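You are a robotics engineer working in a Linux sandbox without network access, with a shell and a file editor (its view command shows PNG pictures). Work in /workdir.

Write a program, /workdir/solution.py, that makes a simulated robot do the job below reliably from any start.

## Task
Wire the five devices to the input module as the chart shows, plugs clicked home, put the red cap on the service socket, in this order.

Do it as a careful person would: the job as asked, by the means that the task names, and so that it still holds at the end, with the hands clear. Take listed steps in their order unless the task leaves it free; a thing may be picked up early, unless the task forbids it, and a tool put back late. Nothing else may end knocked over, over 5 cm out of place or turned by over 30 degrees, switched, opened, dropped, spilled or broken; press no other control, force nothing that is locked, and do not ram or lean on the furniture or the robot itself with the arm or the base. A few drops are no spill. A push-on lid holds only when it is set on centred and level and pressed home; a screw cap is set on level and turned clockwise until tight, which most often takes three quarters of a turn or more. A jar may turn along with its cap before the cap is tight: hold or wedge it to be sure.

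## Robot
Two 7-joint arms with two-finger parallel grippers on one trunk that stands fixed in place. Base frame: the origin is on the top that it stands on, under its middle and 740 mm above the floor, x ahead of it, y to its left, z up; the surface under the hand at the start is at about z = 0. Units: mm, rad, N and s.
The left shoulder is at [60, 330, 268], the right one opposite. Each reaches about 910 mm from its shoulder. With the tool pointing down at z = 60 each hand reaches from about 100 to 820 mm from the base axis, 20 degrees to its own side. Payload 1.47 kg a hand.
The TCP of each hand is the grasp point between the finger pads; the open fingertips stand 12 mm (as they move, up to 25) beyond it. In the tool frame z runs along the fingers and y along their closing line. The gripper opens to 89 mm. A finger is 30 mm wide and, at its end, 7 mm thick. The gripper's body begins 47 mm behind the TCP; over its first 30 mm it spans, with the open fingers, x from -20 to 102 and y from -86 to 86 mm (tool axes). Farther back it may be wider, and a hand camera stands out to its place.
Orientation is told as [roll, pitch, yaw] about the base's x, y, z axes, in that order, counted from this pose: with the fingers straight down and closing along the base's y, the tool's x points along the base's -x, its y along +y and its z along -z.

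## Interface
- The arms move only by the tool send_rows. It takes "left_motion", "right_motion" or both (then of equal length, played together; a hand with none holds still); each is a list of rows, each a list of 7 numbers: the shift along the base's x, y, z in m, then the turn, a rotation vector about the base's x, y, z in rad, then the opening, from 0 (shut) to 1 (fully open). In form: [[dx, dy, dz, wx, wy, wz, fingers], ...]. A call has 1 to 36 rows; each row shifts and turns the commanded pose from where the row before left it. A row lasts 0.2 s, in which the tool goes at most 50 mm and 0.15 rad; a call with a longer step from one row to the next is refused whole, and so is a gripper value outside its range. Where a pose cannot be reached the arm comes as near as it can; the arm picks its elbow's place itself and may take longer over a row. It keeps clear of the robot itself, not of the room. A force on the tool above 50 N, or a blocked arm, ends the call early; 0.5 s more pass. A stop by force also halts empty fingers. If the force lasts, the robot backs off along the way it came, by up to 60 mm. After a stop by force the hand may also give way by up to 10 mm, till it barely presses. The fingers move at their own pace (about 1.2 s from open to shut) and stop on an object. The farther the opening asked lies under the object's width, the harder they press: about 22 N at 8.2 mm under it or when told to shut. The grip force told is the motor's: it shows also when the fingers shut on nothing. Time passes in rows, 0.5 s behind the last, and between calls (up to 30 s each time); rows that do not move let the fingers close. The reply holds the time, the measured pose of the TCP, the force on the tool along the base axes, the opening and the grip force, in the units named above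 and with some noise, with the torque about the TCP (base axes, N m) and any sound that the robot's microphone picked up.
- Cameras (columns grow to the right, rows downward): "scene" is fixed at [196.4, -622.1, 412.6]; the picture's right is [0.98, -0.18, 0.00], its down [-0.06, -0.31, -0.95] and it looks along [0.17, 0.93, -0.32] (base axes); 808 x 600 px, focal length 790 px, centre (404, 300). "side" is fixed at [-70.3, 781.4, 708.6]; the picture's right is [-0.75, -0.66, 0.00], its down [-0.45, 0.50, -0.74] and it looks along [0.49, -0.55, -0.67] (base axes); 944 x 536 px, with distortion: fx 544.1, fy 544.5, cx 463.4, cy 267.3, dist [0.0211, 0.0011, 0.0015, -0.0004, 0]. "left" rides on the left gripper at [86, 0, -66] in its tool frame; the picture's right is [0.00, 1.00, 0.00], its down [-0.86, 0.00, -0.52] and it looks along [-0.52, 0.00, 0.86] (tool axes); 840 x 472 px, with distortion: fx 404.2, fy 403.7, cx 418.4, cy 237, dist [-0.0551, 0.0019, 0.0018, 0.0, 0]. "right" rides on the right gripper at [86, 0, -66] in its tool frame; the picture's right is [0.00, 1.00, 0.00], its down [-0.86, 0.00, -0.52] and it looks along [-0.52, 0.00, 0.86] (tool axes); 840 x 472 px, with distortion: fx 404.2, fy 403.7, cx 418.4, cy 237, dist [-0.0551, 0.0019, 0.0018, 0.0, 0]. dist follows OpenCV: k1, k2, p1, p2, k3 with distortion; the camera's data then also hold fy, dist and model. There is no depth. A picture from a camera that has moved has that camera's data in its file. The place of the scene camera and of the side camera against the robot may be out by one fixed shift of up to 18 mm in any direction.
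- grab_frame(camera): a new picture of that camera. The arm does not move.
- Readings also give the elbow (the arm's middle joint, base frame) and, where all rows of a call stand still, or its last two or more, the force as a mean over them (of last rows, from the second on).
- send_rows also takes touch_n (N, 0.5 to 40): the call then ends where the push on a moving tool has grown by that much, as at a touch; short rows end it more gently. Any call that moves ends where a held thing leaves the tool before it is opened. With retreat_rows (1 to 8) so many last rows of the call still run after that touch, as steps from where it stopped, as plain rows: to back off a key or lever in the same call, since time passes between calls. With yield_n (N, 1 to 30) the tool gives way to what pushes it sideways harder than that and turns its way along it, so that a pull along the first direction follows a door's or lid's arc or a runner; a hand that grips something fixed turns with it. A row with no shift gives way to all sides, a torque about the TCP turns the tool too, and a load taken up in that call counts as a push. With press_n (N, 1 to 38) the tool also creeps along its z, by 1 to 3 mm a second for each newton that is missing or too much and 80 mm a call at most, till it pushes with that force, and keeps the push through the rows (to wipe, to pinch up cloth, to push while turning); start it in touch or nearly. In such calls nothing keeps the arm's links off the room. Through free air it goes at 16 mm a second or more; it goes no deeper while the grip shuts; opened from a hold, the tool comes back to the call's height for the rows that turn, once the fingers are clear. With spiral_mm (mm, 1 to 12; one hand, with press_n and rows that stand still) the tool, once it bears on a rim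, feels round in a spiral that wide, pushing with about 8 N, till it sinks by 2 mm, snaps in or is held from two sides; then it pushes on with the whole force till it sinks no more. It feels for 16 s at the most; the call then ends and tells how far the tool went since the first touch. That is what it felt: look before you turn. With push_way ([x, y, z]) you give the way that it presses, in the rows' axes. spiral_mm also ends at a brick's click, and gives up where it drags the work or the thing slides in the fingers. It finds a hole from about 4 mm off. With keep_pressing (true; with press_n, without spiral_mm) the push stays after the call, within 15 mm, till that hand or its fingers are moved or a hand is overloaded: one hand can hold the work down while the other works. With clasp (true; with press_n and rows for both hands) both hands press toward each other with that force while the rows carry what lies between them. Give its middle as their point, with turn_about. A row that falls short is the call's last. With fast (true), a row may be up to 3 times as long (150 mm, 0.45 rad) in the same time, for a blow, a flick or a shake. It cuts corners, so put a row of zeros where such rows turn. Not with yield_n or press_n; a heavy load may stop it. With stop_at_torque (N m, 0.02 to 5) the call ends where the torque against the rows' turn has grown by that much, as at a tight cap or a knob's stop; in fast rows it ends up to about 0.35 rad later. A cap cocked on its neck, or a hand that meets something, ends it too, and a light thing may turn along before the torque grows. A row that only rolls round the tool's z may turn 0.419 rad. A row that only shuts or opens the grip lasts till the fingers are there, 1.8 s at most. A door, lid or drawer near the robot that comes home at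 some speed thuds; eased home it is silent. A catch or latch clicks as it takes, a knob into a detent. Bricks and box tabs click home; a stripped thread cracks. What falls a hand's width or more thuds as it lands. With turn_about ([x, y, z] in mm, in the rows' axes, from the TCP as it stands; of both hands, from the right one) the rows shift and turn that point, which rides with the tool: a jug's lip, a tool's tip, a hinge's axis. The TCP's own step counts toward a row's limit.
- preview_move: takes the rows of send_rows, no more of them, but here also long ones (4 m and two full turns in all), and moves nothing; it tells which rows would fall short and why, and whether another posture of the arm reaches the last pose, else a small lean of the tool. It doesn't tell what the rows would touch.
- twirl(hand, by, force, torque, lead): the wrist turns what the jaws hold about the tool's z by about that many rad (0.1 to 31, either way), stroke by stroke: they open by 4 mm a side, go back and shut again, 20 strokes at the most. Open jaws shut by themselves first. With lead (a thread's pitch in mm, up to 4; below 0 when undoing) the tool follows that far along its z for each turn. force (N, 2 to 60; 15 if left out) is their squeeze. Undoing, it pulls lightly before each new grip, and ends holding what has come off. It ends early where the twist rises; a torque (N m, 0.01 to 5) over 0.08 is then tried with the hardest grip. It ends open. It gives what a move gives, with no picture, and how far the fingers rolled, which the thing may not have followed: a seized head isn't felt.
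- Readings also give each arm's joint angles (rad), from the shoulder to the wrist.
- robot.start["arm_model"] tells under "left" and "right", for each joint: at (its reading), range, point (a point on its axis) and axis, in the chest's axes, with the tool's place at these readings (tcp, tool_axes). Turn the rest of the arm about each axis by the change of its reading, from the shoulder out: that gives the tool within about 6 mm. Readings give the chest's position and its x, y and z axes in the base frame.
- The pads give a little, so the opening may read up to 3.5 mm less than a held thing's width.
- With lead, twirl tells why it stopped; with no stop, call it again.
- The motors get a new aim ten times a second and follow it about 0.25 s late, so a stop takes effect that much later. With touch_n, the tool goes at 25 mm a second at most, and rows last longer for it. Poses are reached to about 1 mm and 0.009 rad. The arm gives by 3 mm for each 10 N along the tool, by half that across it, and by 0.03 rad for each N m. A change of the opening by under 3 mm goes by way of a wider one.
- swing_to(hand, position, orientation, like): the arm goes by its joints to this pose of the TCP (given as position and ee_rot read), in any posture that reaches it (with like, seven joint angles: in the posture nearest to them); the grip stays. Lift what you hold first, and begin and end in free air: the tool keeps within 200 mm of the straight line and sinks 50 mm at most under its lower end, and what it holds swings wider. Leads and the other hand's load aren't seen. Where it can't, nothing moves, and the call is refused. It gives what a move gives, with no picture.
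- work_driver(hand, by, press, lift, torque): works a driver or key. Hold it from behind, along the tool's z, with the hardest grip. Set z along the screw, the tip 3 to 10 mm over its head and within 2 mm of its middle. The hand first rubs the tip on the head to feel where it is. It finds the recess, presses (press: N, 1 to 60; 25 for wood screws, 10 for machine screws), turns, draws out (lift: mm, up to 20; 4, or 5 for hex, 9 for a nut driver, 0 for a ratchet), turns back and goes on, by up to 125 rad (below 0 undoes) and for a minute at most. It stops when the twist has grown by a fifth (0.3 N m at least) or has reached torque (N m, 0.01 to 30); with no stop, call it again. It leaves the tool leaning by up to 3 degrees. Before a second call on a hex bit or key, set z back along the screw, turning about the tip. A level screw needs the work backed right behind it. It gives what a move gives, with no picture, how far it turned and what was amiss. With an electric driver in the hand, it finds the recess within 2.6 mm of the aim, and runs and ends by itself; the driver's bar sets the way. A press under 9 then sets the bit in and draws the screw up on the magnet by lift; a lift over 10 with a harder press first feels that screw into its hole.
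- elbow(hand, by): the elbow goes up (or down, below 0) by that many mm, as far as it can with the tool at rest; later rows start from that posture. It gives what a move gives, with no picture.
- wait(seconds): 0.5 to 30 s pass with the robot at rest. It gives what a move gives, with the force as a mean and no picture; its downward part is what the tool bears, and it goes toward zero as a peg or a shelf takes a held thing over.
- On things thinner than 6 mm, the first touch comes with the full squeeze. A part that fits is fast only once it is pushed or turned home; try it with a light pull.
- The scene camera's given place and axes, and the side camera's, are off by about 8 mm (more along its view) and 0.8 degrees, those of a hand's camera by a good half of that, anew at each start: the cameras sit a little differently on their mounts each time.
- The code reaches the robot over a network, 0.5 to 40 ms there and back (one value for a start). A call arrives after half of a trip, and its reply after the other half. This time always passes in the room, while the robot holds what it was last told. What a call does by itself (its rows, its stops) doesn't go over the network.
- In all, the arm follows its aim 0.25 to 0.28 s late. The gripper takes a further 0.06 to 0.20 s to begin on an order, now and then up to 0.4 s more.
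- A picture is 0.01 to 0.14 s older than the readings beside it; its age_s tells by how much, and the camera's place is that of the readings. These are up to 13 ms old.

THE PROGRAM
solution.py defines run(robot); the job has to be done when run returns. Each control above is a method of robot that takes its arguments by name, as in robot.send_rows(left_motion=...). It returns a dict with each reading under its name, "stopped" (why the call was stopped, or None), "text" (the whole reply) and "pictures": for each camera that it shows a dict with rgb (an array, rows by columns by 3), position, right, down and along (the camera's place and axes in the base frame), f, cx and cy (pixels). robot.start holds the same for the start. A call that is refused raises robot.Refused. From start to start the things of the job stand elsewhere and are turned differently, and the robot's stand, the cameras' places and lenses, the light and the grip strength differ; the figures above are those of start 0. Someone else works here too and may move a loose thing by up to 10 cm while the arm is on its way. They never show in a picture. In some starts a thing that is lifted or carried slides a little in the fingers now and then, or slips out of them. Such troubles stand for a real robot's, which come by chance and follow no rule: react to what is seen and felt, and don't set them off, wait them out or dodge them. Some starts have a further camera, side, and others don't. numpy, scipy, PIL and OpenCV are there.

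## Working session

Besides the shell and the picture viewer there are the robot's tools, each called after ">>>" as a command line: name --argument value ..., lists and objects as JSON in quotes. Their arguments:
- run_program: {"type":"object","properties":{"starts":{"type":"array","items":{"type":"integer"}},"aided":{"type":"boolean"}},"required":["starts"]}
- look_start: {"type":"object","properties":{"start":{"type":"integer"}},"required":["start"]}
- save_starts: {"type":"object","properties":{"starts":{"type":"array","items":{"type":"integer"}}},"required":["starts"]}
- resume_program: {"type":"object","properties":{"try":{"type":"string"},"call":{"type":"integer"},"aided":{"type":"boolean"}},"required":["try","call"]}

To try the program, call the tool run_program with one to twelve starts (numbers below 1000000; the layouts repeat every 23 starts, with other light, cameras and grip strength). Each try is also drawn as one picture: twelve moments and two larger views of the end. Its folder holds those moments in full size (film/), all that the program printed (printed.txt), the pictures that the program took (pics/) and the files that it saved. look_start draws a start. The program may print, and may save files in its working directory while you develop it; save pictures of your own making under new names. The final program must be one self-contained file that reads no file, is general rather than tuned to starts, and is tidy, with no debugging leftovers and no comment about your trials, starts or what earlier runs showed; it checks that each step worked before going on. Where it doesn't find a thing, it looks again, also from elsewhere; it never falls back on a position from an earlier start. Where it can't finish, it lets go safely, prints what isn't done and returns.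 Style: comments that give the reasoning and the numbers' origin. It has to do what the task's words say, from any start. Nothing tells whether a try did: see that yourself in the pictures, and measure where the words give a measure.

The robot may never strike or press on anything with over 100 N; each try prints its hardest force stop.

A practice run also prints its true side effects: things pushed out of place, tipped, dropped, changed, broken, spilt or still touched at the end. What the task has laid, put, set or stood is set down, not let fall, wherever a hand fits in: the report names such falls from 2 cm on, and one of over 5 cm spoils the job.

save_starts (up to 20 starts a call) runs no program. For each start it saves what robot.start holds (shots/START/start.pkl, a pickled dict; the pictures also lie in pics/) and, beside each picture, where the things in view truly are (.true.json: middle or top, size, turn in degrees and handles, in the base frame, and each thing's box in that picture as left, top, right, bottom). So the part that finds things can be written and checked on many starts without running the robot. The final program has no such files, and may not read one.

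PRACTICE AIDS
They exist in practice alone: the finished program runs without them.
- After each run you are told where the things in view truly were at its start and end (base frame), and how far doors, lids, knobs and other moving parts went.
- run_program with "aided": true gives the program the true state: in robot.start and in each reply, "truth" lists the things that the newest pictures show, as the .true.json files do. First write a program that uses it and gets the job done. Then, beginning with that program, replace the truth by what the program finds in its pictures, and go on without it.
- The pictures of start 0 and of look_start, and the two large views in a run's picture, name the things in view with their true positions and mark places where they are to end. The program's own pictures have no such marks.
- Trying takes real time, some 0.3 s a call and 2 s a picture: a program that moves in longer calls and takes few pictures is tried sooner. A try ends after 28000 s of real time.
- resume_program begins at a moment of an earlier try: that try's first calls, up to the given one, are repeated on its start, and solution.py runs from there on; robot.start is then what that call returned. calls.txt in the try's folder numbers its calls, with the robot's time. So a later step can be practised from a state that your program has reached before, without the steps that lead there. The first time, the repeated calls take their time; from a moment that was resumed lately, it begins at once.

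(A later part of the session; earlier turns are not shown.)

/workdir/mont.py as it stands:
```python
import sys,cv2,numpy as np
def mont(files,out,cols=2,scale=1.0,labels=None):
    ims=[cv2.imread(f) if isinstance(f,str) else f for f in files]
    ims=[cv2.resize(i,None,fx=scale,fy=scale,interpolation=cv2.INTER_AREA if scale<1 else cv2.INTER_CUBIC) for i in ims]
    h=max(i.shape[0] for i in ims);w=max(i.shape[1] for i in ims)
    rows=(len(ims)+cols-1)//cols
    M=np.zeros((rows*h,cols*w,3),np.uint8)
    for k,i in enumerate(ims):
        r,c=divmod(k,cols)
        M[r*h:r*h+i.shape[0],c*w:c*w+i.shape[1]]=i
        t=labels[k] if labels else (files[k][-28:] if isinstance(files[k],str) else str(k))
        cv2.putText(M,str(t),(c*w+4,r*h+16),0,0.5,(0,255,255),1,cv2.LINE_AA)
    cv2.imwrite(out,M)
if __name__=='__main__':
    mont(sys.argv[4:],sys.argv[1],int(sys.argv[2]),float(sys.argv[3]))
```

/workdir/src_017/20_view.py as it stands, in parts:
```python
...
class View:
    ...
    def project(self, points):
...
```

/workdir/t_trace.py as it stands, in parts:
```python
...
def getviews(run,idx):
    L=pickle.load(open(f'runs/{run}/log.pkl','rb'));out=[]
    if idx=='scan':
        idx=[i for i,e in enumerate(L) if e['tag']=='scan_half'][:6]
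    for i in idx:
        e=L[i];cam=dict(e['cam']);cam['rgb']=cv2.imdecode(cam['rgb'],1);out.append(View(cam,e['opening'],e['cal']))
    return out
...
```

View /workdir/v/a.png

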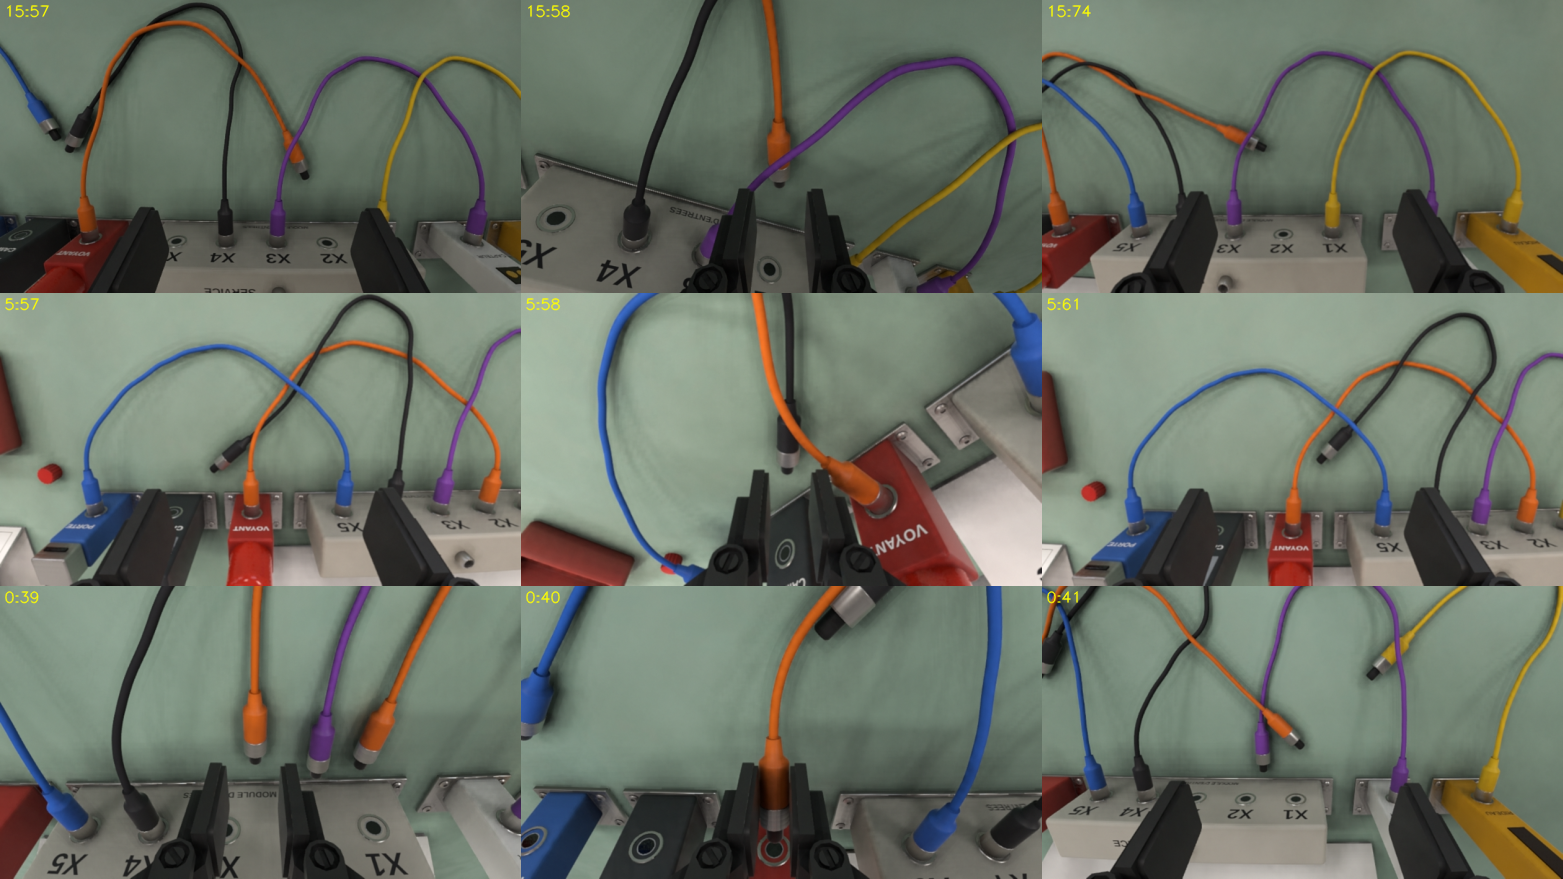

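```bash
cd /workdir && cut -c1-110 runs/018_start5/sum.txt; grep -o "'bla': '[^']*'" runs/018_start5/detail.txt | uniq | sed 's/ s0\.[0-9]*//g; s/ p-\?[0-9]*//g' | uniq | head -12; echo; cut -c1-110 runs/018_start15/sum.txt | head -24
```

```text
stock 10 [] (-58,-366,8 h0 p90 s0.88)
93s #20 ri blue PORTE (-150,-350,8 h-1 p-3 s0.98)  
140s #26 ri orange VOYANT (-63,-78,8 h18 p-2 s0.97)  
176s #30 ri black X4 (-66,-136,8 h6 p-2 s0.94)  
210s #34 li orange X2 (-90,4,8 h38 p-2 s0.98)  bla88
243s #38 li purple X3 (-93,86,8 h-10 p-2 s0.98)  
274s #42 li yellow X1 (-125,222,8 h-25 p-2 s0.98)  
305s #46 li purple CAPTEUR (-75,169,8 h26 p-2 s0.99)  yel94
333s #50 li yellow RIDEAU (-84,294,8 h36 p-1 s0.96)  
362s #54 ri blue X5 (-138,-249,7 h29 p-1 s0.99)  
395s #58 ri black CAMERA (-48,-213,8 h-48 p-2 s0.92)  blu70 ora13
   cost 17.0 gap 20.0 (-3,0,18 h-180 p10 s0.00)
Setback: something is in the fingers' way to the black plug.
411s #61 ri black CAMERA (-49,-213,8 h-48 p-3 s0.95)  blu70 ora14
   DRAW worth 19.1 -> (-85,-144,8 h-48 p-3 s0.95) 
439s #63 ri black CAMERA (-84,-143,8 h-41 p-2 s0.83)  blu-8
clicked True
All ten plugs are home and the cap is on.
'bla': '(-56,-224,7 h5) (-65,-136,7 h6)'
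'bla': '(-57,-223,7 h7) (-66,-136,8 h8)'
'bla': '(-56,-224,8 h6) (-65,-136,7 h6)'
'bla': '(-66,-136,8 h5) (-57,-224,8 h5)'
'bla': '(-66,-136,8 h6) (-57,-224,8 h5)'
'bla': '(-51,-223,9 h-23)'
'bla': '(-47,-214,7 h-49)'
'bla': '(-48,-213,8 h-47)'
'bla': '(-48,-213,8 h-48)'
'bla': '(-49,-213,8 h-48)'
'bla': '(-84,-143,8 h-41)'

stock 10 [('pur', 80, {'yel': 160})] (-184,-418,7 h0 p90 s0.90)
110s #20 li blue PORTE (-163,-352,8 h-19 p-2 s0.99)  
149s #24 li orange VOYANT (-65,-80,9 h-6 p-4 s0.98)  
186s #28 li black X4 (-88,-122,8 h-16 p-2 s0.95)  ora86
220s #32 li orange X2 (-43,7,8 h26 p-0 s0.97) STAGE 
   lay (-80,20,8 h0 p0 s0.00)
251s #35 li purple X3 (-55,80,8 h9 p-1 s0.97)  
297s #41 li yellow X1 (-140,112,8 h47 p-2 s0.98)  
331s #45 li yellow RIDEAU (-189,205,8 h56 p-2 s0.98)  
   cost 3.3 gap 25.0 (-6,0,20 h180 p-23 s0.00)
   lay (-80,290,8 h0 p0 s0.00)
361s #48 li yellow RIDEAU (-78,292,8 h33 p-3 s0.98)  
405s #54 li purple CAPTEUR (-69,167,8 h27 p-3 s0.99)  yel51
438s #58 li orange X2 (-80,21,8 h25 p-1 s0.79)  pur-15
   cost 3.6 gap 25.0 (-6,-0,20 h-180 p10 s0.00)
Setback: something is in the fingers' way to the orange plug.
459s #61 li blue X5 (-121,-252,9 h28 p-2 s0.99)  
490s #65 li orange X2 (-83,30,8 h32 p-1 s0.82)  pur-9
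   cost 3.6 gap 25.0 (-3,0,17 h180 p3 s0.00)
Setback: something is in the fingers' way to the orange plug.
517s #68 ri orange X2 (-83,32,8 h34 p-1 s0.86)  pur-7
   cost 4.6 gap 25.0 (-14,-0,21 h-180 p10 s0.00)
Setback: something is in the fingers' way to the orange plug.
541s #71 ri black CAMERA (-106,-212,7 h-34 p-2 s0.92)  blu23 ora44
```

```bash
cd /workdir && python3 - <<'E'
from t_trace import *
ims=[];labs=[]
for run,I,c in (('018_start9',(13,14,15,16,17,20),(-120,-324,9)),('018_start18',(66,67),(4.5,-406,8)),('018_start6',(16,17),(-149,-420,8))):
    for i,v in zip(I,getviews(run,I)):
        q=v.project(np.array(c,float));r=int(22*v.focal[0]/np.linalg.norm(v.eye-c))
        im=cv2.getRectSubPix(v.rgb,(2*r,2*r),(float(q[0]),float(q[1])))[...,::-1];ims.append(cv2.resize(im,(280,280),interpolation=cv2.INTER_CUBIC));labs.append(f'{run[9:]}:{i} {(v.eye-c).round().astype(int)}')
mont(ims,'v/a.png',5,1,labs)
E
awk '/>> put_cap_on/{p=1} p' runs/018_start9/detail.txt | grep -e fit_cap -e PRINT -e heard | grep -v ' 0\.[0-4]' | cut -c1-150 | head -20
```

```text
PRINT    push put_cap_on no snap [ 28.3  -3.7 122.4]
PRINT    push put_cap_on no snap [ 27.2  -4.8 122.4]
PRINT    push put_cap_on no snap [ 24.3   5.6 122.3]
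PRINT Setback: the cap does not go on.
   fit_cap 1 [-86.8   0.8   7.7] 90 0.51 moved [1.2 2.8 0. ]
PRINT Setback: the cap is no longer where it was.
PRINT The plug in PORTE is not quite home.
PRINT The plug in X5 is not quite home.
   fit_cap 4 [-88.7  -3.5   7.6] 90 0.56 moved [-1.7 -5.5 -0.1]
   fit_cap 5 [-88.8  -3.6   7.3] 90 0.54 moved [-0.8 -0.6 -0.4]
   fit_cap 5 [-88.8  -3.6   7.3] 90 0.54 moved [-0.8 -0.6 -0.4]
   fit_cap 5 [-88.8  -3.7   7.3] 90 0.54 moved [-1.8  6.3 -0.4]
   fit_cap 5 [-88.8  -3.6   7.3] 90 0.53 moved [-0.8  2.4 -0.4]
PRINT Setback: the fingers missed the cap.
   fit_cap 2 [-88.7  -7.6   7.7] 90 0.73 moved [-0.7 -0.6  0. ]
   fit_cap 3 [-88.   -7.6   7.2] 90 0.72 moved [ 0.7 -0.  -0.5]
PRINT Setback: the fingers missed the cap.
   fit_cap 2 [-88.4  -7.3   7.7] 90 0.75 moved [-0.4  0.7  0. ]
   fit_cap 2 [-88.4  -7.3   7.7] 90 0.75 moved [-0.4 -0.3  0. ]
PRINT Setback: the fingers missed the cap.
```

View /workdir/v/a.png

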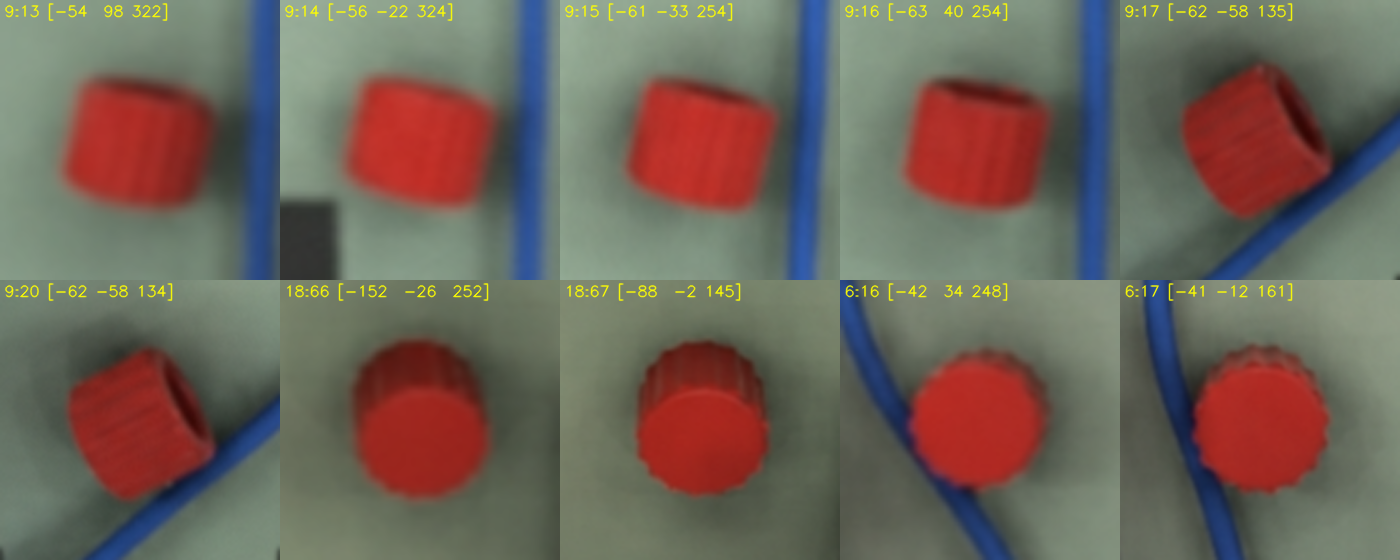

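```bash
cd /workdir && wc -l src/*.py && cat src/10_head.py src/20_view.py
```

```text
  107 src/10_head.py
  235 src/20_view.py
  273 src/30_find.py
  124 src/40_plan.py
  220 src/50_hand.py
  222 src/60_grasp.py
  550 src/70_job.py
 1731 total
"""Wire five devices to the input module as the chart shows, then cap the service socket.

Each hand first finds the row of sockets and calibrates its camera on them. All further work
is done in the station's frame: origin on the table under socket X3, x into the sockets, y to
the left along the row, z up. Units are mm and N; angles are degrees unless they are joints.
"""
import contextlib
import functools
import itertools
from dataclasses import dataclass, field

import cv2
import numpy as np
from scipy.optimize import least_squares
from scipy.spatial.transform import Rotation

# ---------------------------------------------------------------- the job and its parts

# The wiring chart: each lead with its socket on the module and its device.
CHART = {
    "yellow": ("X1", "RIDEAU"),
    "orange": ("X2", "VOYANT"),
    "purple": ("X3", "CAPTEUR"),
    "black": ("X4", "CAMERA"),
    "blue": ("X5", "PORTE"),
}

# The module and the devices are screwed down in one row with their faces flush. Their
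# measures were triangulated from hand-camera pictures; where the row stands is found anew.
SOCKET_Y = {"RIDEAU": 290, "CAPTEUR": 200, "X1": 100, "X2": 50, "X3": 0, "X4": -50, "X5": -100,
            "VOYANT": -190, "CAMERA": -270, "PORTE": -350}
SOCKET_Z = 45.0
HOLE_R = 4.6
HOUSINGS = (  # middle y, half width, height; all are about 46 deep
    (290, 18, 208), (200, 17, 119), (0, 131, 87), (-190, 20, 137), (-270, 23, 122), (-350, 17, 110))
HOUSING_DEPTH = 46
FOOT_MARGIN = (4, 15, 4)  # the foot plates: how far they stand out ahead and sideways, their height
CAP_HOME = np.array([22.0, 0.0, 93.3])  # the middle of the cap when it is on the service socket
SERVICE_LENGTH = 10.0

# A plug is a solid of revolution. Places along its axis count from its middle toward the nose.
TAIL, NECK, SHOULDER, NUT_FRONT, NOSE = -28.5, -19.5, -15.5, 17.5, 28.5
TAIL_R, NECK_R, BODY_R, NUT_R, NOSE_R, CABLE_R = 3.3, 4.2, 7.25, 7.5, 4.4, 2.2
CABLE_LENGTH = 355.0
CAP_R, CAP_HEIGHT = 9.3, 15.4

# Colours, after the table's is scaled to TABLE_RGB: the hue, how far it may stray, and the
# saturation of a pixel that is half plastic and half table, which is where an edge lies.
TABLE_RGB = np.array([0.88, 1.0, 0.86], np.float32)
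HUES = {"red": (2, 11, 0.5), "orange": (22, 11, 0.56), "yellow": (46, 13, 0.58),
        "blue": (218, 20, 0.44), "purple": (280, 30, 0.3)}

AHEAD, LEFT, UP = np.eye(3)


class Trouble(Exception):
    """A step did not work out; the caller may try it afresh."""


class OutOfReach(Trouble):
    """An arm stopped short of where it was sent."""


def unit(v):
    return v / np.linalg.norm(v, axis=-1, keepdims=True)


def turn(axis, degrees):
    return Rotation.from_rotvec(np.radians(degrees) * np.asarray(axis, float)).as_matrix()


def ramp(value, zero, one):
    return np.clip((value - zero) / (one - zero), 0, 1)


def socket_point(name):
    return np.array([0.0, SOCKET_Y[name], SOCKET_Z])


@dataclass
class Plug:
    """Where a plug is: its middle and the unit vector toward its nose."""
    centre: np.ndarray
    axis: np.ndarray
    score: float = 0.0
    cable: np.ndarray = None  # points along the cable behind it
    covers: dict = field(default_factory=dict)  # leads that lie over it: how far behind its tail
    hooked: bool = False  # whether a cable passes over its front

    @property
    def heading(self):
        return np.degrees(np.arctan2(self.axis[1], self.axis[0]))

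    @property
    def pitch(self):
        """Above zero with the nose up."""
        return np.degrees(np.arcsin(self.axis[2]))

    def at(self, s):
        return self.centre + s * self.axis


def seated(socket):
    """A plug that is home has its nut against the face."""
    return Plug(socket_point(socket) - NUT_FRONT * AHEAD, AHEAD)


# ---------------------------------------------------------------- pictures

CAMERA_IN_TOOL = np.array([86.0, 0.0, -66.0])
CAMERA_AXES_IN_TOOL = turn(LEFT, -31.16) @ turn(UP, 90)  # columns: right, down, along
OWN, BLACK, DIM, OPEN = range(4)  # layers: a lead's colour, black, not metal, not behind a finger


def box_corners(xs, ys, zs):
    return np.array(list(itertools.product(xs, ys, zs)), float)


class View:
    """A hand camera's picture with the camera's corrected place in the station's frame."""

    def __init__(self, picture, gap, calibration):
        self.rgb = picture["rgb"]
        self.gap = gap
        self.focal = np.array([picture["f"], picture.get("fy", picture["f"])])
        self.middle = np.array([picture["cx"], picture["cy"]])
        self.dist = np.array(picture.get("dist", np.zeros(5)), float)
        self.told_eye = np.array(picture["position"], float)
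        axes = np.array([picture["right"], picture["down"], picture["along"]]).T
        self.told_axes = Rotation.from_matrix(axes).as_matrix()
        self.stacked = None, None
        self.place(calibration)

    def place(self, calibration):
        """Apply a calibration: mount shift (3), mount turn (3), station origin (3), station yaw."""
        to_station = turn(UP, -calibration[9])
        told_eye = to_station @ (self.told_eye - calibration[6:9])
        told_axes = to_station @ self.told_axes
        self.eye = told_eye + told_axes @ calibration[:3]
        self.axes = told_axes @ turn(calibration[3:6], 1)
        self.tool_axes = told_axes @ CAMERA_AXES_IN_TOOL.T
        self.tcp = told_eye - self.tool_axes @ CAMERA_IN_TOOL

    def project(self, points):
        q = (points - self.eye) @ self.axes
        depth = np.maximum(q[..., 2], 1.0)
        # The lens model folds back far outside the picture, so such points are held off it.
        x, y = np.clip(q[..., 0] / depth, -2, 2), np.clip(q[..., 1] / depth, -1.2, 1.2)
        k1, k2, p1, p2, k3 = self.dist
        r2 = x * x + y * y
        radial = 1 + r2 * (k1 + r2 * (k2 + r2 * k3))
        bent = np.stack([x * radial + 2 * p1 * x * y + p2 * (r2 + 2 * x * x),
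                         y * radial + p1 * (r2 + 2 * y * y) + 2 * p2 * x * y], -1)
        return bent * self.focal + self.middle

    def sample(self, image, points):
        """The image's values where these points appear; zero outside the picture."""
        pixels = self.project(points).astype(np.float32)
        grid = pixels.reshape(-1, pixels.shape[-2], 2)
        values = cv2.remap(image, grid, None, cv2.INTER_LINEAR)
        return values.reshape(points.shape[:-1] + image.shape[2:])

    def slide_to_height(self, point, z):
        """The point at height z that hides, or is hidden by, the given one."""
        return self.eye + (point - self.eye) * (z - self.eye[2]) / (point[2] - self.eye[2])

    def outline(self, corners, margin=0):
        """Mask of the picture that a convex solid covers."""
        mask = np.zeros(self.rgb.shape[:2], np.uint8)
        hull = cv2.convexHull(self.project(corners).round().astype(np.int32))
        cv2.fillConvexPoly(mask, hull, 1)
        if margin:
            cv2.polylines(mask, [hull], True, 1, 2 * margin)
        return mask > 0

    def open_view(self):
        """1 where the hand's own fingers do not hide the scene."""
        hidden = np.zeros(self.rgb.shape[:2], bool)
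        tip = fingertip_reach(self.gap)
        for side in (-1, 1):
            inner = self.gap / 2 - 1
            pad = box_corners((-16, 16), (side * inner, side * (inner + 12)), (tip, tip - 40))
            link = box_corners((-15, 15), (side * inner, side * (inner + 24)), (tip - 33, tip - 70))
            for part in (pad, link):
                hidden |= self.outline(self.tcp + part @ self.tool_axes.T, 3)
        return (~hidden).astype(np.float32)

    def open_table(self):
        """1 where neither the fingers nor the housings, which share the leads' colours, show."""
        hidden = self.open_view == 0
        for y, half, height in HOUSINGS:
            for z in range(0, height, 30):  # in slices, as the lens bends long edges
                for edge in np.arange(y - half, y + half, 45):
                    hidden |= self.outline(box_corners(
                        (0, HOUSING_DEPTH), (edge, min(edge + 45, y + half)), (z, min(z + 30, height))), 1)
        return (~hidden).astype(np.float32)

    def grey(self):
        return self.rgb.mean(2, dtype=np.float32)

    def colours(self):
        """For each colour, how much each pixel looks like it, from 0 to 1."""
        red, green, blue = self.rgb[::4, ::4].reshape(-1, 3).T
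        table = (green > 1.02 * red) & (green > 1.05 * blue) & (green > 50)
        if table.sum() < 200:
            raise Trouble("the table is not in the picture")
        balanced = self.rgb * (TABLE_RGB / np.float32([np.median(c[table]) for c in (red, green, blue)]))
        hue, saturation, value = cv2.split(cv2.cvtColor(cv2.GaussianBlur(balanced, (0, 0), 0.6), cv2.COLOR_RGB2HSV))
        maps = {name: (ramp(np.abs((hue - middle + 180) % 360 - 180), 1.3 * stray, 0.8 * stray)
                       * ramp(saturation * value / (value + 0.02), edge - 0.19, edge + 0.19))
                for name, (middle, stray, edge) in HUES.items()}
        # Black plastic has about 0.3 of the table's brightness. Shadows can be nearly as dark, but
        # keep the table's excess of green, 0.13.
        red, green, blue = cv2.split(cv2.GaussianBlur(balanced, (0, 0), 0.8))
        greenness = (green - (red + blue) / 2) / (green + 0.05)
        maps["black"] = ramp(value, 0.8, 0.36) * ramp(greenness, 0.11, 0.055) * ramp(saturation * value, 0.17, 0.1)
        maps["dim"] = ramp(balanced.min(2), 0.55, 0.1)  # any plastic, as against the bright nut
        return maps

    def layers(self, lead):
        """The maps OWN, BLACK, DIM and OPEN, stacked for one look-up; only the latest stack is kept."""
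        if self.stacked[0] != lead:
            self.stacked = lead, cv2.merge([self.colours[name] for name in (lead, "black", "dim")] + [self.open_view])
        return self.stacked[1]

    def shows(self, point, margin=12):
        """Whether the point and its surroundings are in the picture, clear of the fingers."""
        around = point + box_corners((-margin, margin), (-margin, margin), (0,))
        return self.sample(self.open_view, around).mean() > 0.7

    def shows_well(self, point, margin=12):
        """Whether it is also near the picture's middle column, where little hides it."""
        return abs(point[1] - self.eye[1]) < 170 and self.shows(point, margin)


def fingertip_reach(gap):
    """How far the fingertips stand beyond the TCP; the fingers swing forward as they shut."""
    return 24.5 - 12.5 * (gap / 89) ** 2.3


def plane_grid(origin, along_rows, rows, along_columns, columns):
    return (np.asarray(origin, float) + np.asarray(rows)[:, None, None] * along_rows
            + np.asarray(columns)[None, :, None] * along_columns)


def peaks(response, floor, spacing):
    """Rows and columns of the local maxima above a floor, the strongest first."""
    top = cv2.dilate(response, np.ones((2 * spacing + 1, 2 * spacing + 1), np.uint8))
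    rows, columns = np.nonzero((response >= top) & (response > floor))
    found = []
    for k in np.argsort(-response[rows, columns]):
        if all(max(abs(rows[k] - r), abs(columns[k] - c)) > spacing for r, c in found):
            found.append((rows[k], columns[k]))
    return found


# ---------------------------------------------------------------- sockets and calibration

def hole_contrast(view, points):
    """How much brighter than a point of the face its rim is, in the rim's darkest direction."""
    angles = np.radians(np.arange(0, 360, 45))[:, None]
    around = np.cos(angles) * LEFT + np.sin(angles) * UP
    at = lambda radius: np.array([view.sample(view.grey, points + radius * a) for a in around])
    inside = at(2.3).mean(0)
    rim = np.maximum(at(5.3), at(6.5)).min(0)
    seen = np.min([view.sample(view.open_view, points + 7 * a) for a in around], 0)
    return (seen * (rim - inside) / (rim + inside + 10)).astype(np.float32)


def centre_hole(view, point):
    """The middle of the hole near this point of the face, from a circle fitted to its edge."""
    angles = np.radians(np.arange(0, 360, 15))
    around = np.cos(angles)[:, None] * LEFT + np.sin(angles)[:, None] * UP
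    radii = np.arange(2.8, 6.5, 0.1)
    terms = np.c_[around[:, 1:], np.ones(len(angles))]
    for _ in range(3):
        profile = view.sample(view.grey, point + around[:, None] * radii[:, None])
        edge = radii[np.gradient(cv2.blur(profile, (7, 1)), axis=1).argmax(1)]
        dy, dz, radius = fit = np.linalg.lstsq(terms, edge, rcond=None)[0]
        point = point + dy * LEFT + dz * UP
    is_round = np.std(edge - terms @ fit) < 0.35 and abs(radius - HOLE_R) < 0.8
    return point if is_round else None


def find_hole(view, socket, reach):
    """Where this socket's hole shows on the face, if it does within reach of its expected place."""
    offsets = np.arange(-reach, reach + 0.1, 0.5)
    grid = plane_grid(socket_point(socket), UP, offsets, LEFT, offsets)
    contrast = hole_contrast(view, grid)
    best = np.unravel_index(contrast.argmax(), contrast.shape)
    return centre_hole(view, grid[best]) if contrast[best] > 0.12 else None


def match_socket_row(view):
    """Shift and yaw that lay the row of sockets on the holes seen, or None.

    The view's frame need only be roughly the station's: holes are sought on a wide band of its
    face plane and then slid along their rays to the known height of the sockets.
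    """
    grid = plane_grid((0, 0, 0), UP, np.arange(-20.0, 110), LEFT, np.arange(-600.0, 600))
    found = peaks(hole_contrast(view, grid), 0.15, 6)[:30]
    holes = np.array([complex(*view.slide_to_height(grid[k], SOCKET_Z)[:2]) for k in found])
    row = 1j * np.array(list(SOCKET_Y.values()))
    best_count, best = 5.5, None  # the module's five holes alone would match one place off, too
    for a, b in itertools.permutations(holes, 2):
        for u, v in itertools.combinations(row, 2):
            factor = (a - b) / (u - v)
            if abs(abs(factor) - 1) < 0.08 and abs(np.angle(factor)) < 0.3:
                misses = np.abs(a + factor * (row - u) - holes[:, None]).min(0)
                count = ramp(misses, 8, 3).sum()
                if count > best_count:
                    best_count, best = count, (a - factor * u, np.degrees(np.angle(factor)))
    return None if best is None else (np.array([best[0].real, best[0].imag, 0]), best[1])


def adjust(calibration, sightings):
    """Camera mount and station place that best explain all holes seen, with the rms in px."""
    def misses(guess):
        out = []
        for view, points, pixels in sightings:
            view.place(guess)
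            out.append((view.project(points) - pixels).ravel())
        # Weak priors, for 0.3 px of noise: mounts are off by about 5 mm and 0.5 degrees, and
        # the station stands on the robot's own top.
        return np.concatenate(out + [guess[:3] * 0.3 / 5, guess[3:6] * 0.3 / 0.5, guess[8:9] * 0.3 / 0.5])

    fit = least_squares(misses, calibration, loss="soft_l1", f_scale=0.5)
    return fit.x, np.sqrt(np.mean(misses(fit.x) ** 2))


def sight_sockets(view, reach):
    """(view, points, pixels) of the holes that show, for adjust()."""
    holes = {name: find_hole(view, name, reach) for name in SOCKET_Y}
    names = [name for name in holes if holes[name] is not None]
    return (view, np.array([socket_point(name) for name in names]).reshape(-1, 3),
            view.project(np.array([holes[name] for name in names]).reshape(-1, 3)))
```

```bash
cd /workdir && cat src/30_find.py
```

```text
# ---------------------------------------------------------------- plugs

# The edges of a plug that a picture is probed for, measured on rectified pictures. Points of the
# outline, taken on both sides, are (place, radius, slope of the profile, layer of the picture);
# points of rims across the plug are (place, radius, angle from the camera's side, layer).
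BODY_SIDES = [(s, 7.1, 0, OWN) for s in (-14, -10, -6, -2, 3)]
SHOULDER_SIDES = [(-15.4, 7.0, 0.35, OWN), (-16.5, 6.35, 0.76, OWN), (-18, 5.2, 0.76, OWN)]
TAIL_SIDES = [(-24, 3.6, 0.1, OWN), (-27, 3.25, 0.1, OWN), (-33, 2.0, 0, OWN)]
RIM_ANGLES = (-45, -32, -19, -6, 6, 19, 32, 45)
LYING_EDGES = (np.array(BODY_SIDES + SHOULDER_SIDES + TAIL_SIDES + [(25, 4.0, 0, BLACK)]),
               np.array([(5.1, BODY_R, angle, OWN) for angle in RIM_ANGLES]
                        + [(28.2, 3.4, angle, BLACK) for angle in RIM_ANGLES[::2]]))
# A held plug is seen from behind: the nut hides the nose, the pads mirror the body's sides, and
# the outline runs round the body's rear rim, which takes in all slopes up to the shoulder's.
HELD_EDGES = (np.array([(-16.5, 7.0, slope, OWN) for slope in (0.1, 0.3, 0.42, 0.55)]
                       + [(TAIL, 3.2, slope, OWN) for slope in (0.3, 0.45, 0.55)]
                       + [BODY_SIDES[-1], TAIL_SIDES[0], (-35, 2.1, 0, OWN)]),
              np.array([(5.8, BODY_R, angle, DIM) for angle in RIM_ANGLES]))


def edge_match(view, lead, centres, axes, probe, held=False):
    """How well the picture shows a plug in each of these poses, from about 0 to 1.

    Each edge point counts the colour just inside it less the colour just outside.
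    """
    sides, rims = HELD_EDGES if held else LYING_EDGES
    toward = unit(view.eye - centres)
    across = unit(np.cross(axes, toward))
    facing = np.cross(across, axes)
    lean = ((axes * toward).sum(1) / (facing * toward).sum(1))[:, None]
    triples = lambda *parts: np.stack(np.broadcast_arrays(*parts), -1)

    s, radius, slope, side_layer = np.tile(sides, (2, 1)).T
    cos = np.clip(slope * lean, -0.9, 0.9)  # a cone's outline wanders round it in a slant view
    sin = np.sqrt(1 - cos ** 2) * np.repeat([1, -1], len(sides))
    side_points, side_outward = triples(s, radius * cos, radius * sin), unit(triples(-slope, cos, sin))

    s, radius, angle, rim_layer = rims.T
    # Seen from ahead, it is the far half of the nose's rim that stands out.
    cos = np.cos(np.radians(angle)) * np.where((lean > 0) & (s > NUT_FRONT), -1, 1)
    rim_points = triples(s, radius * cos, radius * np.sin(np.radians(angle)))
    rim_outward = triples(np.minimum(np.hypot(1, lean), 2), 0 * cos, 0)

    frames = np.stack([axes, facing, across], 1)
    points = centres[:, None] + np.concatenate([side_points, rim_points], 1) @ frames
    outward = probe * np.concatenate([side_outward, rim_outward], 1) @ frames
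    inside, outside = (view.sample(view.layers(lead), points + way * outward) for way in (-1, 1))
    layer = np.concatenate([side_layer, rim_layer]).astype(int)
    steps = (inside - outside)[:, np.arange(len(layer)), layer]
    return (steps if held else steps * np.minimum(inside, outside)[..., OPEN]).mean(1)


def pointing(heading, pitch):
    heading, pitch = np.radians(heading), np.radians(pitch)
    return np.stack([np.cos(heading) * np.cos(pitch), np.sin(heading) * np.cos(pitch),
                     np.sin(pitch) + 0 * heading], -1)


def climb(merit, start, spread, rounds=10):
    """Cross-entropy search. The merit gets a batch of guesses and a probe distance that shrinks."""
    random = np.random.default_rng(0)
    best, scatter = np.array(start, float), np.diag(np.square(spread))
    for probe in np.geomspace(2.0, 0.6, rounds):
        guesses = random.multivariate_normal(best, scatter, 200, method="eigh")
        elite = guesses[np.argsort(merit(guesses, probe))[-20:]]
        scatter = 0.3 * scatter + 0.7 * (elite - best).T @ (elite - best) / len(elite)
        best = elite.mean(0)
    return best


def lying_misfit(centres, axes):
    """A plug cannot sink into the table, and mostly it lies flat on it."""
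    lowest = centres[:, 2] - NUT_R + np.minimum(NUT_FRONT * axes[:, 2], SHOULDER * axes[:, 2])
    return (0.02 * np.maximum(-lowest - 0.5, 0) + 0.004 * np.minimum(np.abs(lowest), 5)
            + 0.4 * np.minimum(np.abs(axes[:, 2]), 0.08))


def fit_plug(views, lead, guess, spread=(2, 2, 2, 6, 4)):
    """The pose near the guess that agrees best with the pictures."""
    def match(poses, probe):
        axes = pointing(poses[:, 3], poses[:, 4])
        return np.mean([edge_match(view, lead, poses[:, :3], axes, probe) for view in views], 0)

    def merit(poses, probe):
        return match(poses, probe) - lying_misfit(poses[:, :3], pointing(poses[:, 3], poses[:, 4]))

    pose = climb(merit, [*guess.centre, guess.heading, guess.pitch], spread)
    return Plug(pose[:3], pointing(*pose[3:]), match(pose[None], 1.3)[0])


def fit_held_plug(view, lead, expected):
    """The pose of the plug between the pads, which may have pitched and slid since the grasp.

    The pads fix its side and heading. One picture tells little of its distance from the camera, so
    of the poses that look alike the one that has slid least is taken, and down rather than along.
    """
    across = view.tool_axes[:, 1]
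    up = np.cross(expected.axis, across) * np.sign(np.cross(expected.axis, across)[2])
    frame = np.array([expected.axis, across, up])

    def poses(changes):
        return expected.centre + changes[:, :3] @ frame, pointing(changes[:, 3], changes[:, 4]) @ frame

    def merit(changes, probe):
        unlikely = np.abs(changes) @ (0.03, 0.01, 0.012, 0.01, 0.004)
        return edge_match(view, lead, *poses(changes), probe, held=True) - unlikely

    starts = [(0, 0, rise, 0, pitch) for rise in (0, -4, -8) for pitch in (-8, 0, 12)]
    found = np.array([climb(merit, start, (1.5, 0.6, 2, 1, 5)) for start in starts])
    centre, axis = poses(found[[merit(found, 0.8).argmax()]])
    return Plug(centre[0], axis[0], edge_match(view, lead, centre, axis, 1.0, held=True)[0])


BENCH_X, BENCH_Y = np.arange(-350.0, 40), np.arange(-520.0, 480)  # where loose things may lie


def disc_mean(image, radius):
    disc = cv2.getStructuringElement(cv2.MORPH_ELLIPSE, (2 * radius + 1, 2 * radius + 1))
    return cv2.filter2D(image, -1, disc / np.float32(disc.sum()))


def from_above(view, name, z):
    """A colour's map of the bench at 1 px to the mm, true to scale for things at height z."""
    return view.sample(view.colours[name] * view.open_table, plane_grid((0, 0, z), AHEAD, BENCH_X, LEFT, BENCH_Y))


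def find_plugs(views, lead):
    """All plugs of this lead that the pictures show, the surest first."""
    plugs = []
    for view in views:
        # A disc of 11 mm fits into a plug's body, while a cable fills only half of it.
        for row, column in peaks(disc_mean(from_above(view, lead, 10), 5), 0.62, 9)[:6]:
            spot = np.array([BENCH_X[row], BENCH_Y[column], 10])
            if any(np.linalg.norm(view.slide_to_height(spot, plug.centre[2]) - plug.at(-5)) < 14
                   for plug in plugs if plug.score > 0.65):
                continue
            seeing = [other for other in views if other.shows(spot)] or [view]
            heights = (7.5, 12, 18, 25, 32, 39, SOCKET_Z) if len(seeing) > 1 else (7.5,)
            z, heading, s = np.array(list(itertools.product(heights, range(0, 360, 10), range(-16, 3, 3)))).T
            axes = pointing(heading, 0)
            centres = view.slide_to_height(spot, z[:, None]) - s[:, None] * axes
            match = np.mean([edge_match(other, lead, centres, axes, 2.5) for other in seeing], 0)
            k = np.argmax(match - lying_misfit(centres, axes))
            if match[k] > 0.2:
                plug = fit_plug(seeing, lead, Plug(centres[k], axes[k]))
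                if plug.score > 0.3:
                    plugs.append(plug)
    plugs.sort(key=lambda plug: -plug.score)
    return [plug for k, plug in enumerate(plugs)
            if all(np.linalg.norm(plug.centre - surer.centre) > 15 for surer in plugs[:k])]


def seating(views, lead, socket):
    """How far the plug stands out of its socket: inf if it is not there, None if that is hidden."""
    home = seated(socket)
    seeing = [view for view in views if view.shows(home.at(-8), 10)]
    if not seeing:
        return None
    out, sag, side = np.array(list(itertools.product(np.arange(-3, 12, 0.5), range(-3, 16, 3), (-6, -3, 0, 3, 6)))).T
    axes = pointing(side, sag)
    centres = socket_point(socket) - (NUT_FRONT + out[:, None]) * axes
    match = np.mean([edge_match(view, lead, centres, axes, 1.2) for view in seeing], 0)
    # One picture cannot tell a plug that stands out from one that sags; a plug that is home does neither.
    best = np.argmax(match - 0.004 * (np.abs(out) + np.abs(sag) + np.abs(side)))
    return out[best] if match[best] > 0.3 else np.inf


# ---------------------------------------------------------------- cables

TRACE_STEP = 6.0


def showing(views, lead, points):
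    """How much each point has the lead's colour, as a mean over the pictures that show it."""
    open_to = np.array([view.sample(view.open_table, points) for view in views])
    colours = np.array([view.sample(view.colours[lead], points) for view in views])
    return (open_to * colours).sum(0) / np.maximum(open_to.sum(0), 1)


def trace_cable(views, lead, plug):
    """Points along the half of the cable behind this plug, from a beam search for its colour."""
    bends, rises = np.array(list(itertools.product(range(-24, 25, 6), (-3, -1.5, 0, 1.5, 3)))).T
    paths, headings, merits = plug.at(TAIL)[None, None], np.array([plug.heading + 180]), np.zeros(1)
    for _ in range(int(CABLE_LENGTH / 2 / TRACE_STEP)):
        turned = headings[:, None] + bends
        points = paths[:, -1, None] + TRACE_STEP * pointing(turned, 0) + rises[:, None] * UP
        points[..., 2] = np.maximum(points[..., 2], CABLE_R)
        aside = 1.3 * pointing(turned + 90, 0)
        # Both flanks should have the colour; a cable bends and rises little, and tends to the table.
        gains = (merits[:, None] + sum(showing(views, lead, points + side * aside) for side in (-1, 1)) / 2
                 - (bends / 45) ** 2 - 0.03 * np.abs(rises) - 0.004 * points[..., 2]).ravel()
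        points, turned, order = points.reshape(-1, 3), turned.ravel(), np.argsort(-gains)[:600]
        unlike = np.unique(np.c_[points[order] / 1.5, turned[order] / 6].round(), axis=0, return_index=True)[1]
        best = order[np.sort(unlike)[:80]]
        paths = np.concatenate([paths[best // len(bends)], points[best, None]], 1)
        headings, merits = turned[best], gains[best]
    return paths[0]


def find_covers(views, lead, plug):
    """For each lead that lies over this plug's body or cable, how far behind the tail it first does."""
    line = np.vstack([plug.centre, plug.cable])
    knots = np.r_[TAIL, TRACE_STEP * np.arange(len(plug.cable))]
    run = np.arange(TAIL, knots[-1])
    points = np.stack([np.interp(run, knots, column) for column in line.T], 1)
    covers = {}
    for other in set(CHART) - {lead}:
        places = []
        for view in views:
            hidden = view.sample((view.colours[other] - view.colours[lead]) * view.open_table, points)
            # Where the trace has lost the cable, its own colour does not come back on both sides.
            own = view.sample(view.colours[lead], points) > 0.5
            between = (np.cumsum(own) > 0) & (np.cumsum(own[::-1])[::-1] > 3)
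            places += run[between & (np.convolve(hidden, np.ones(3) / 3, "same") > 0.4)][:1].tolist()
        if len(places) >= min(len(views), 2):
            covers[other] = np.median(places)
    return covers


def clutter(views, leads, points):
    """How sure it is that one of these leads passes through each point: all views must agree."""
    open_to = np.array([view.sample(view.open_table, points) for view in views])
    shown = [np.array([view.sample(view.colours[lead], points) for view in views]) for lead in leads]
    return np.max([np.maximum(colour, 1 - open_to).min(0) for colour in shown], 0) * open_to.max(0)


# ---------------------------------------------------------------- the cap

def cap_match(view, centres, axes, probe):
    """How well the red in the picture ends on the outline of a cap in each of these poses."""
    toward = unit(view.eye - centres)
    first = unit(np.cross(toward, (0.9, 0.1, -0.4)))
    angles = np.radians(np.arange(0, 360, 12))[:, None]
    outward = np.cos(angles) * first[:, None] + np.sin(angles) * np.cross(toward, first)[:, None]
    along = (outward * axes[:, None]).sum(2, keepdims=True)
    # In each direction the outline is made by the cylinder's point that lies farthest out.
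    points = (centres[:, None] + CAP_HEIGHT / 2 * np.clip(20 * along, -1, 1) * axes[:, None]
              + CAP_R * unit(outward - 0.999 * along * axes[:, None]))
    inside, outside = (view.sample(view.colours["red"], points + way * probe * outward) for way in (-1, 1))
    return (inside - outside).mean(1)


def fit_cap(views, guess, firm=(0, 0, 0.01), across=LEFT, lean=0.0):
    """The pose near the guess that agrees best with the pictures.

    firm is what each mm away from the guess costs along x, y and z; with lean, the cap may also
    have turned by about so many degrees round the axis across.
    """
    def axes(changes):
        return Rotation.from_rotvec(np.radians(changes[:, 3:]) * across).apply(guess.axis)

    def match(changes, probe):
        return np.mean([cap_match(view, guess.centre + changes[:, :3], axes(changes), probe) for view in views], 0)

    def merit(changes, probe):
        return match(changes, probe) - np.abs(changes) @ (*firm, 0.002)

    change = climb(merit, np.zeros(4), (2.5, 2, 2.5, lean), 12)[None]
    return Plug(guess.centre + change[0, :3], axes(change)[0], match(change, 1.3)[0])


def find_cap(views):
    """The cap on the bench, or None: a red spot with no more red around it, unlike the tray."""
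    caps = []
    for view in views:
        red = from_above(view, "red", CAP_HEIGHT / 2)
        for row, column in peaks(disc_mean(red, 9) - disc_mean(red, 26), 0.45, 15)[:4]:
            spot = np.array([BENCH_X[row], BENCH_Y[column], CAP_HEIGHT / 2])
            seeing = [other for other in views if other.shows(spot)] or [view]
            caps.append(fit_cap(seeing, Plug(spot, UP), (0, 0, 0.01 if len(seeing) > 1 else 0.05)))
    return max((cap for cap in caps if cap.score > 0.55), key=lambda cap: cap.score, default=None)
```

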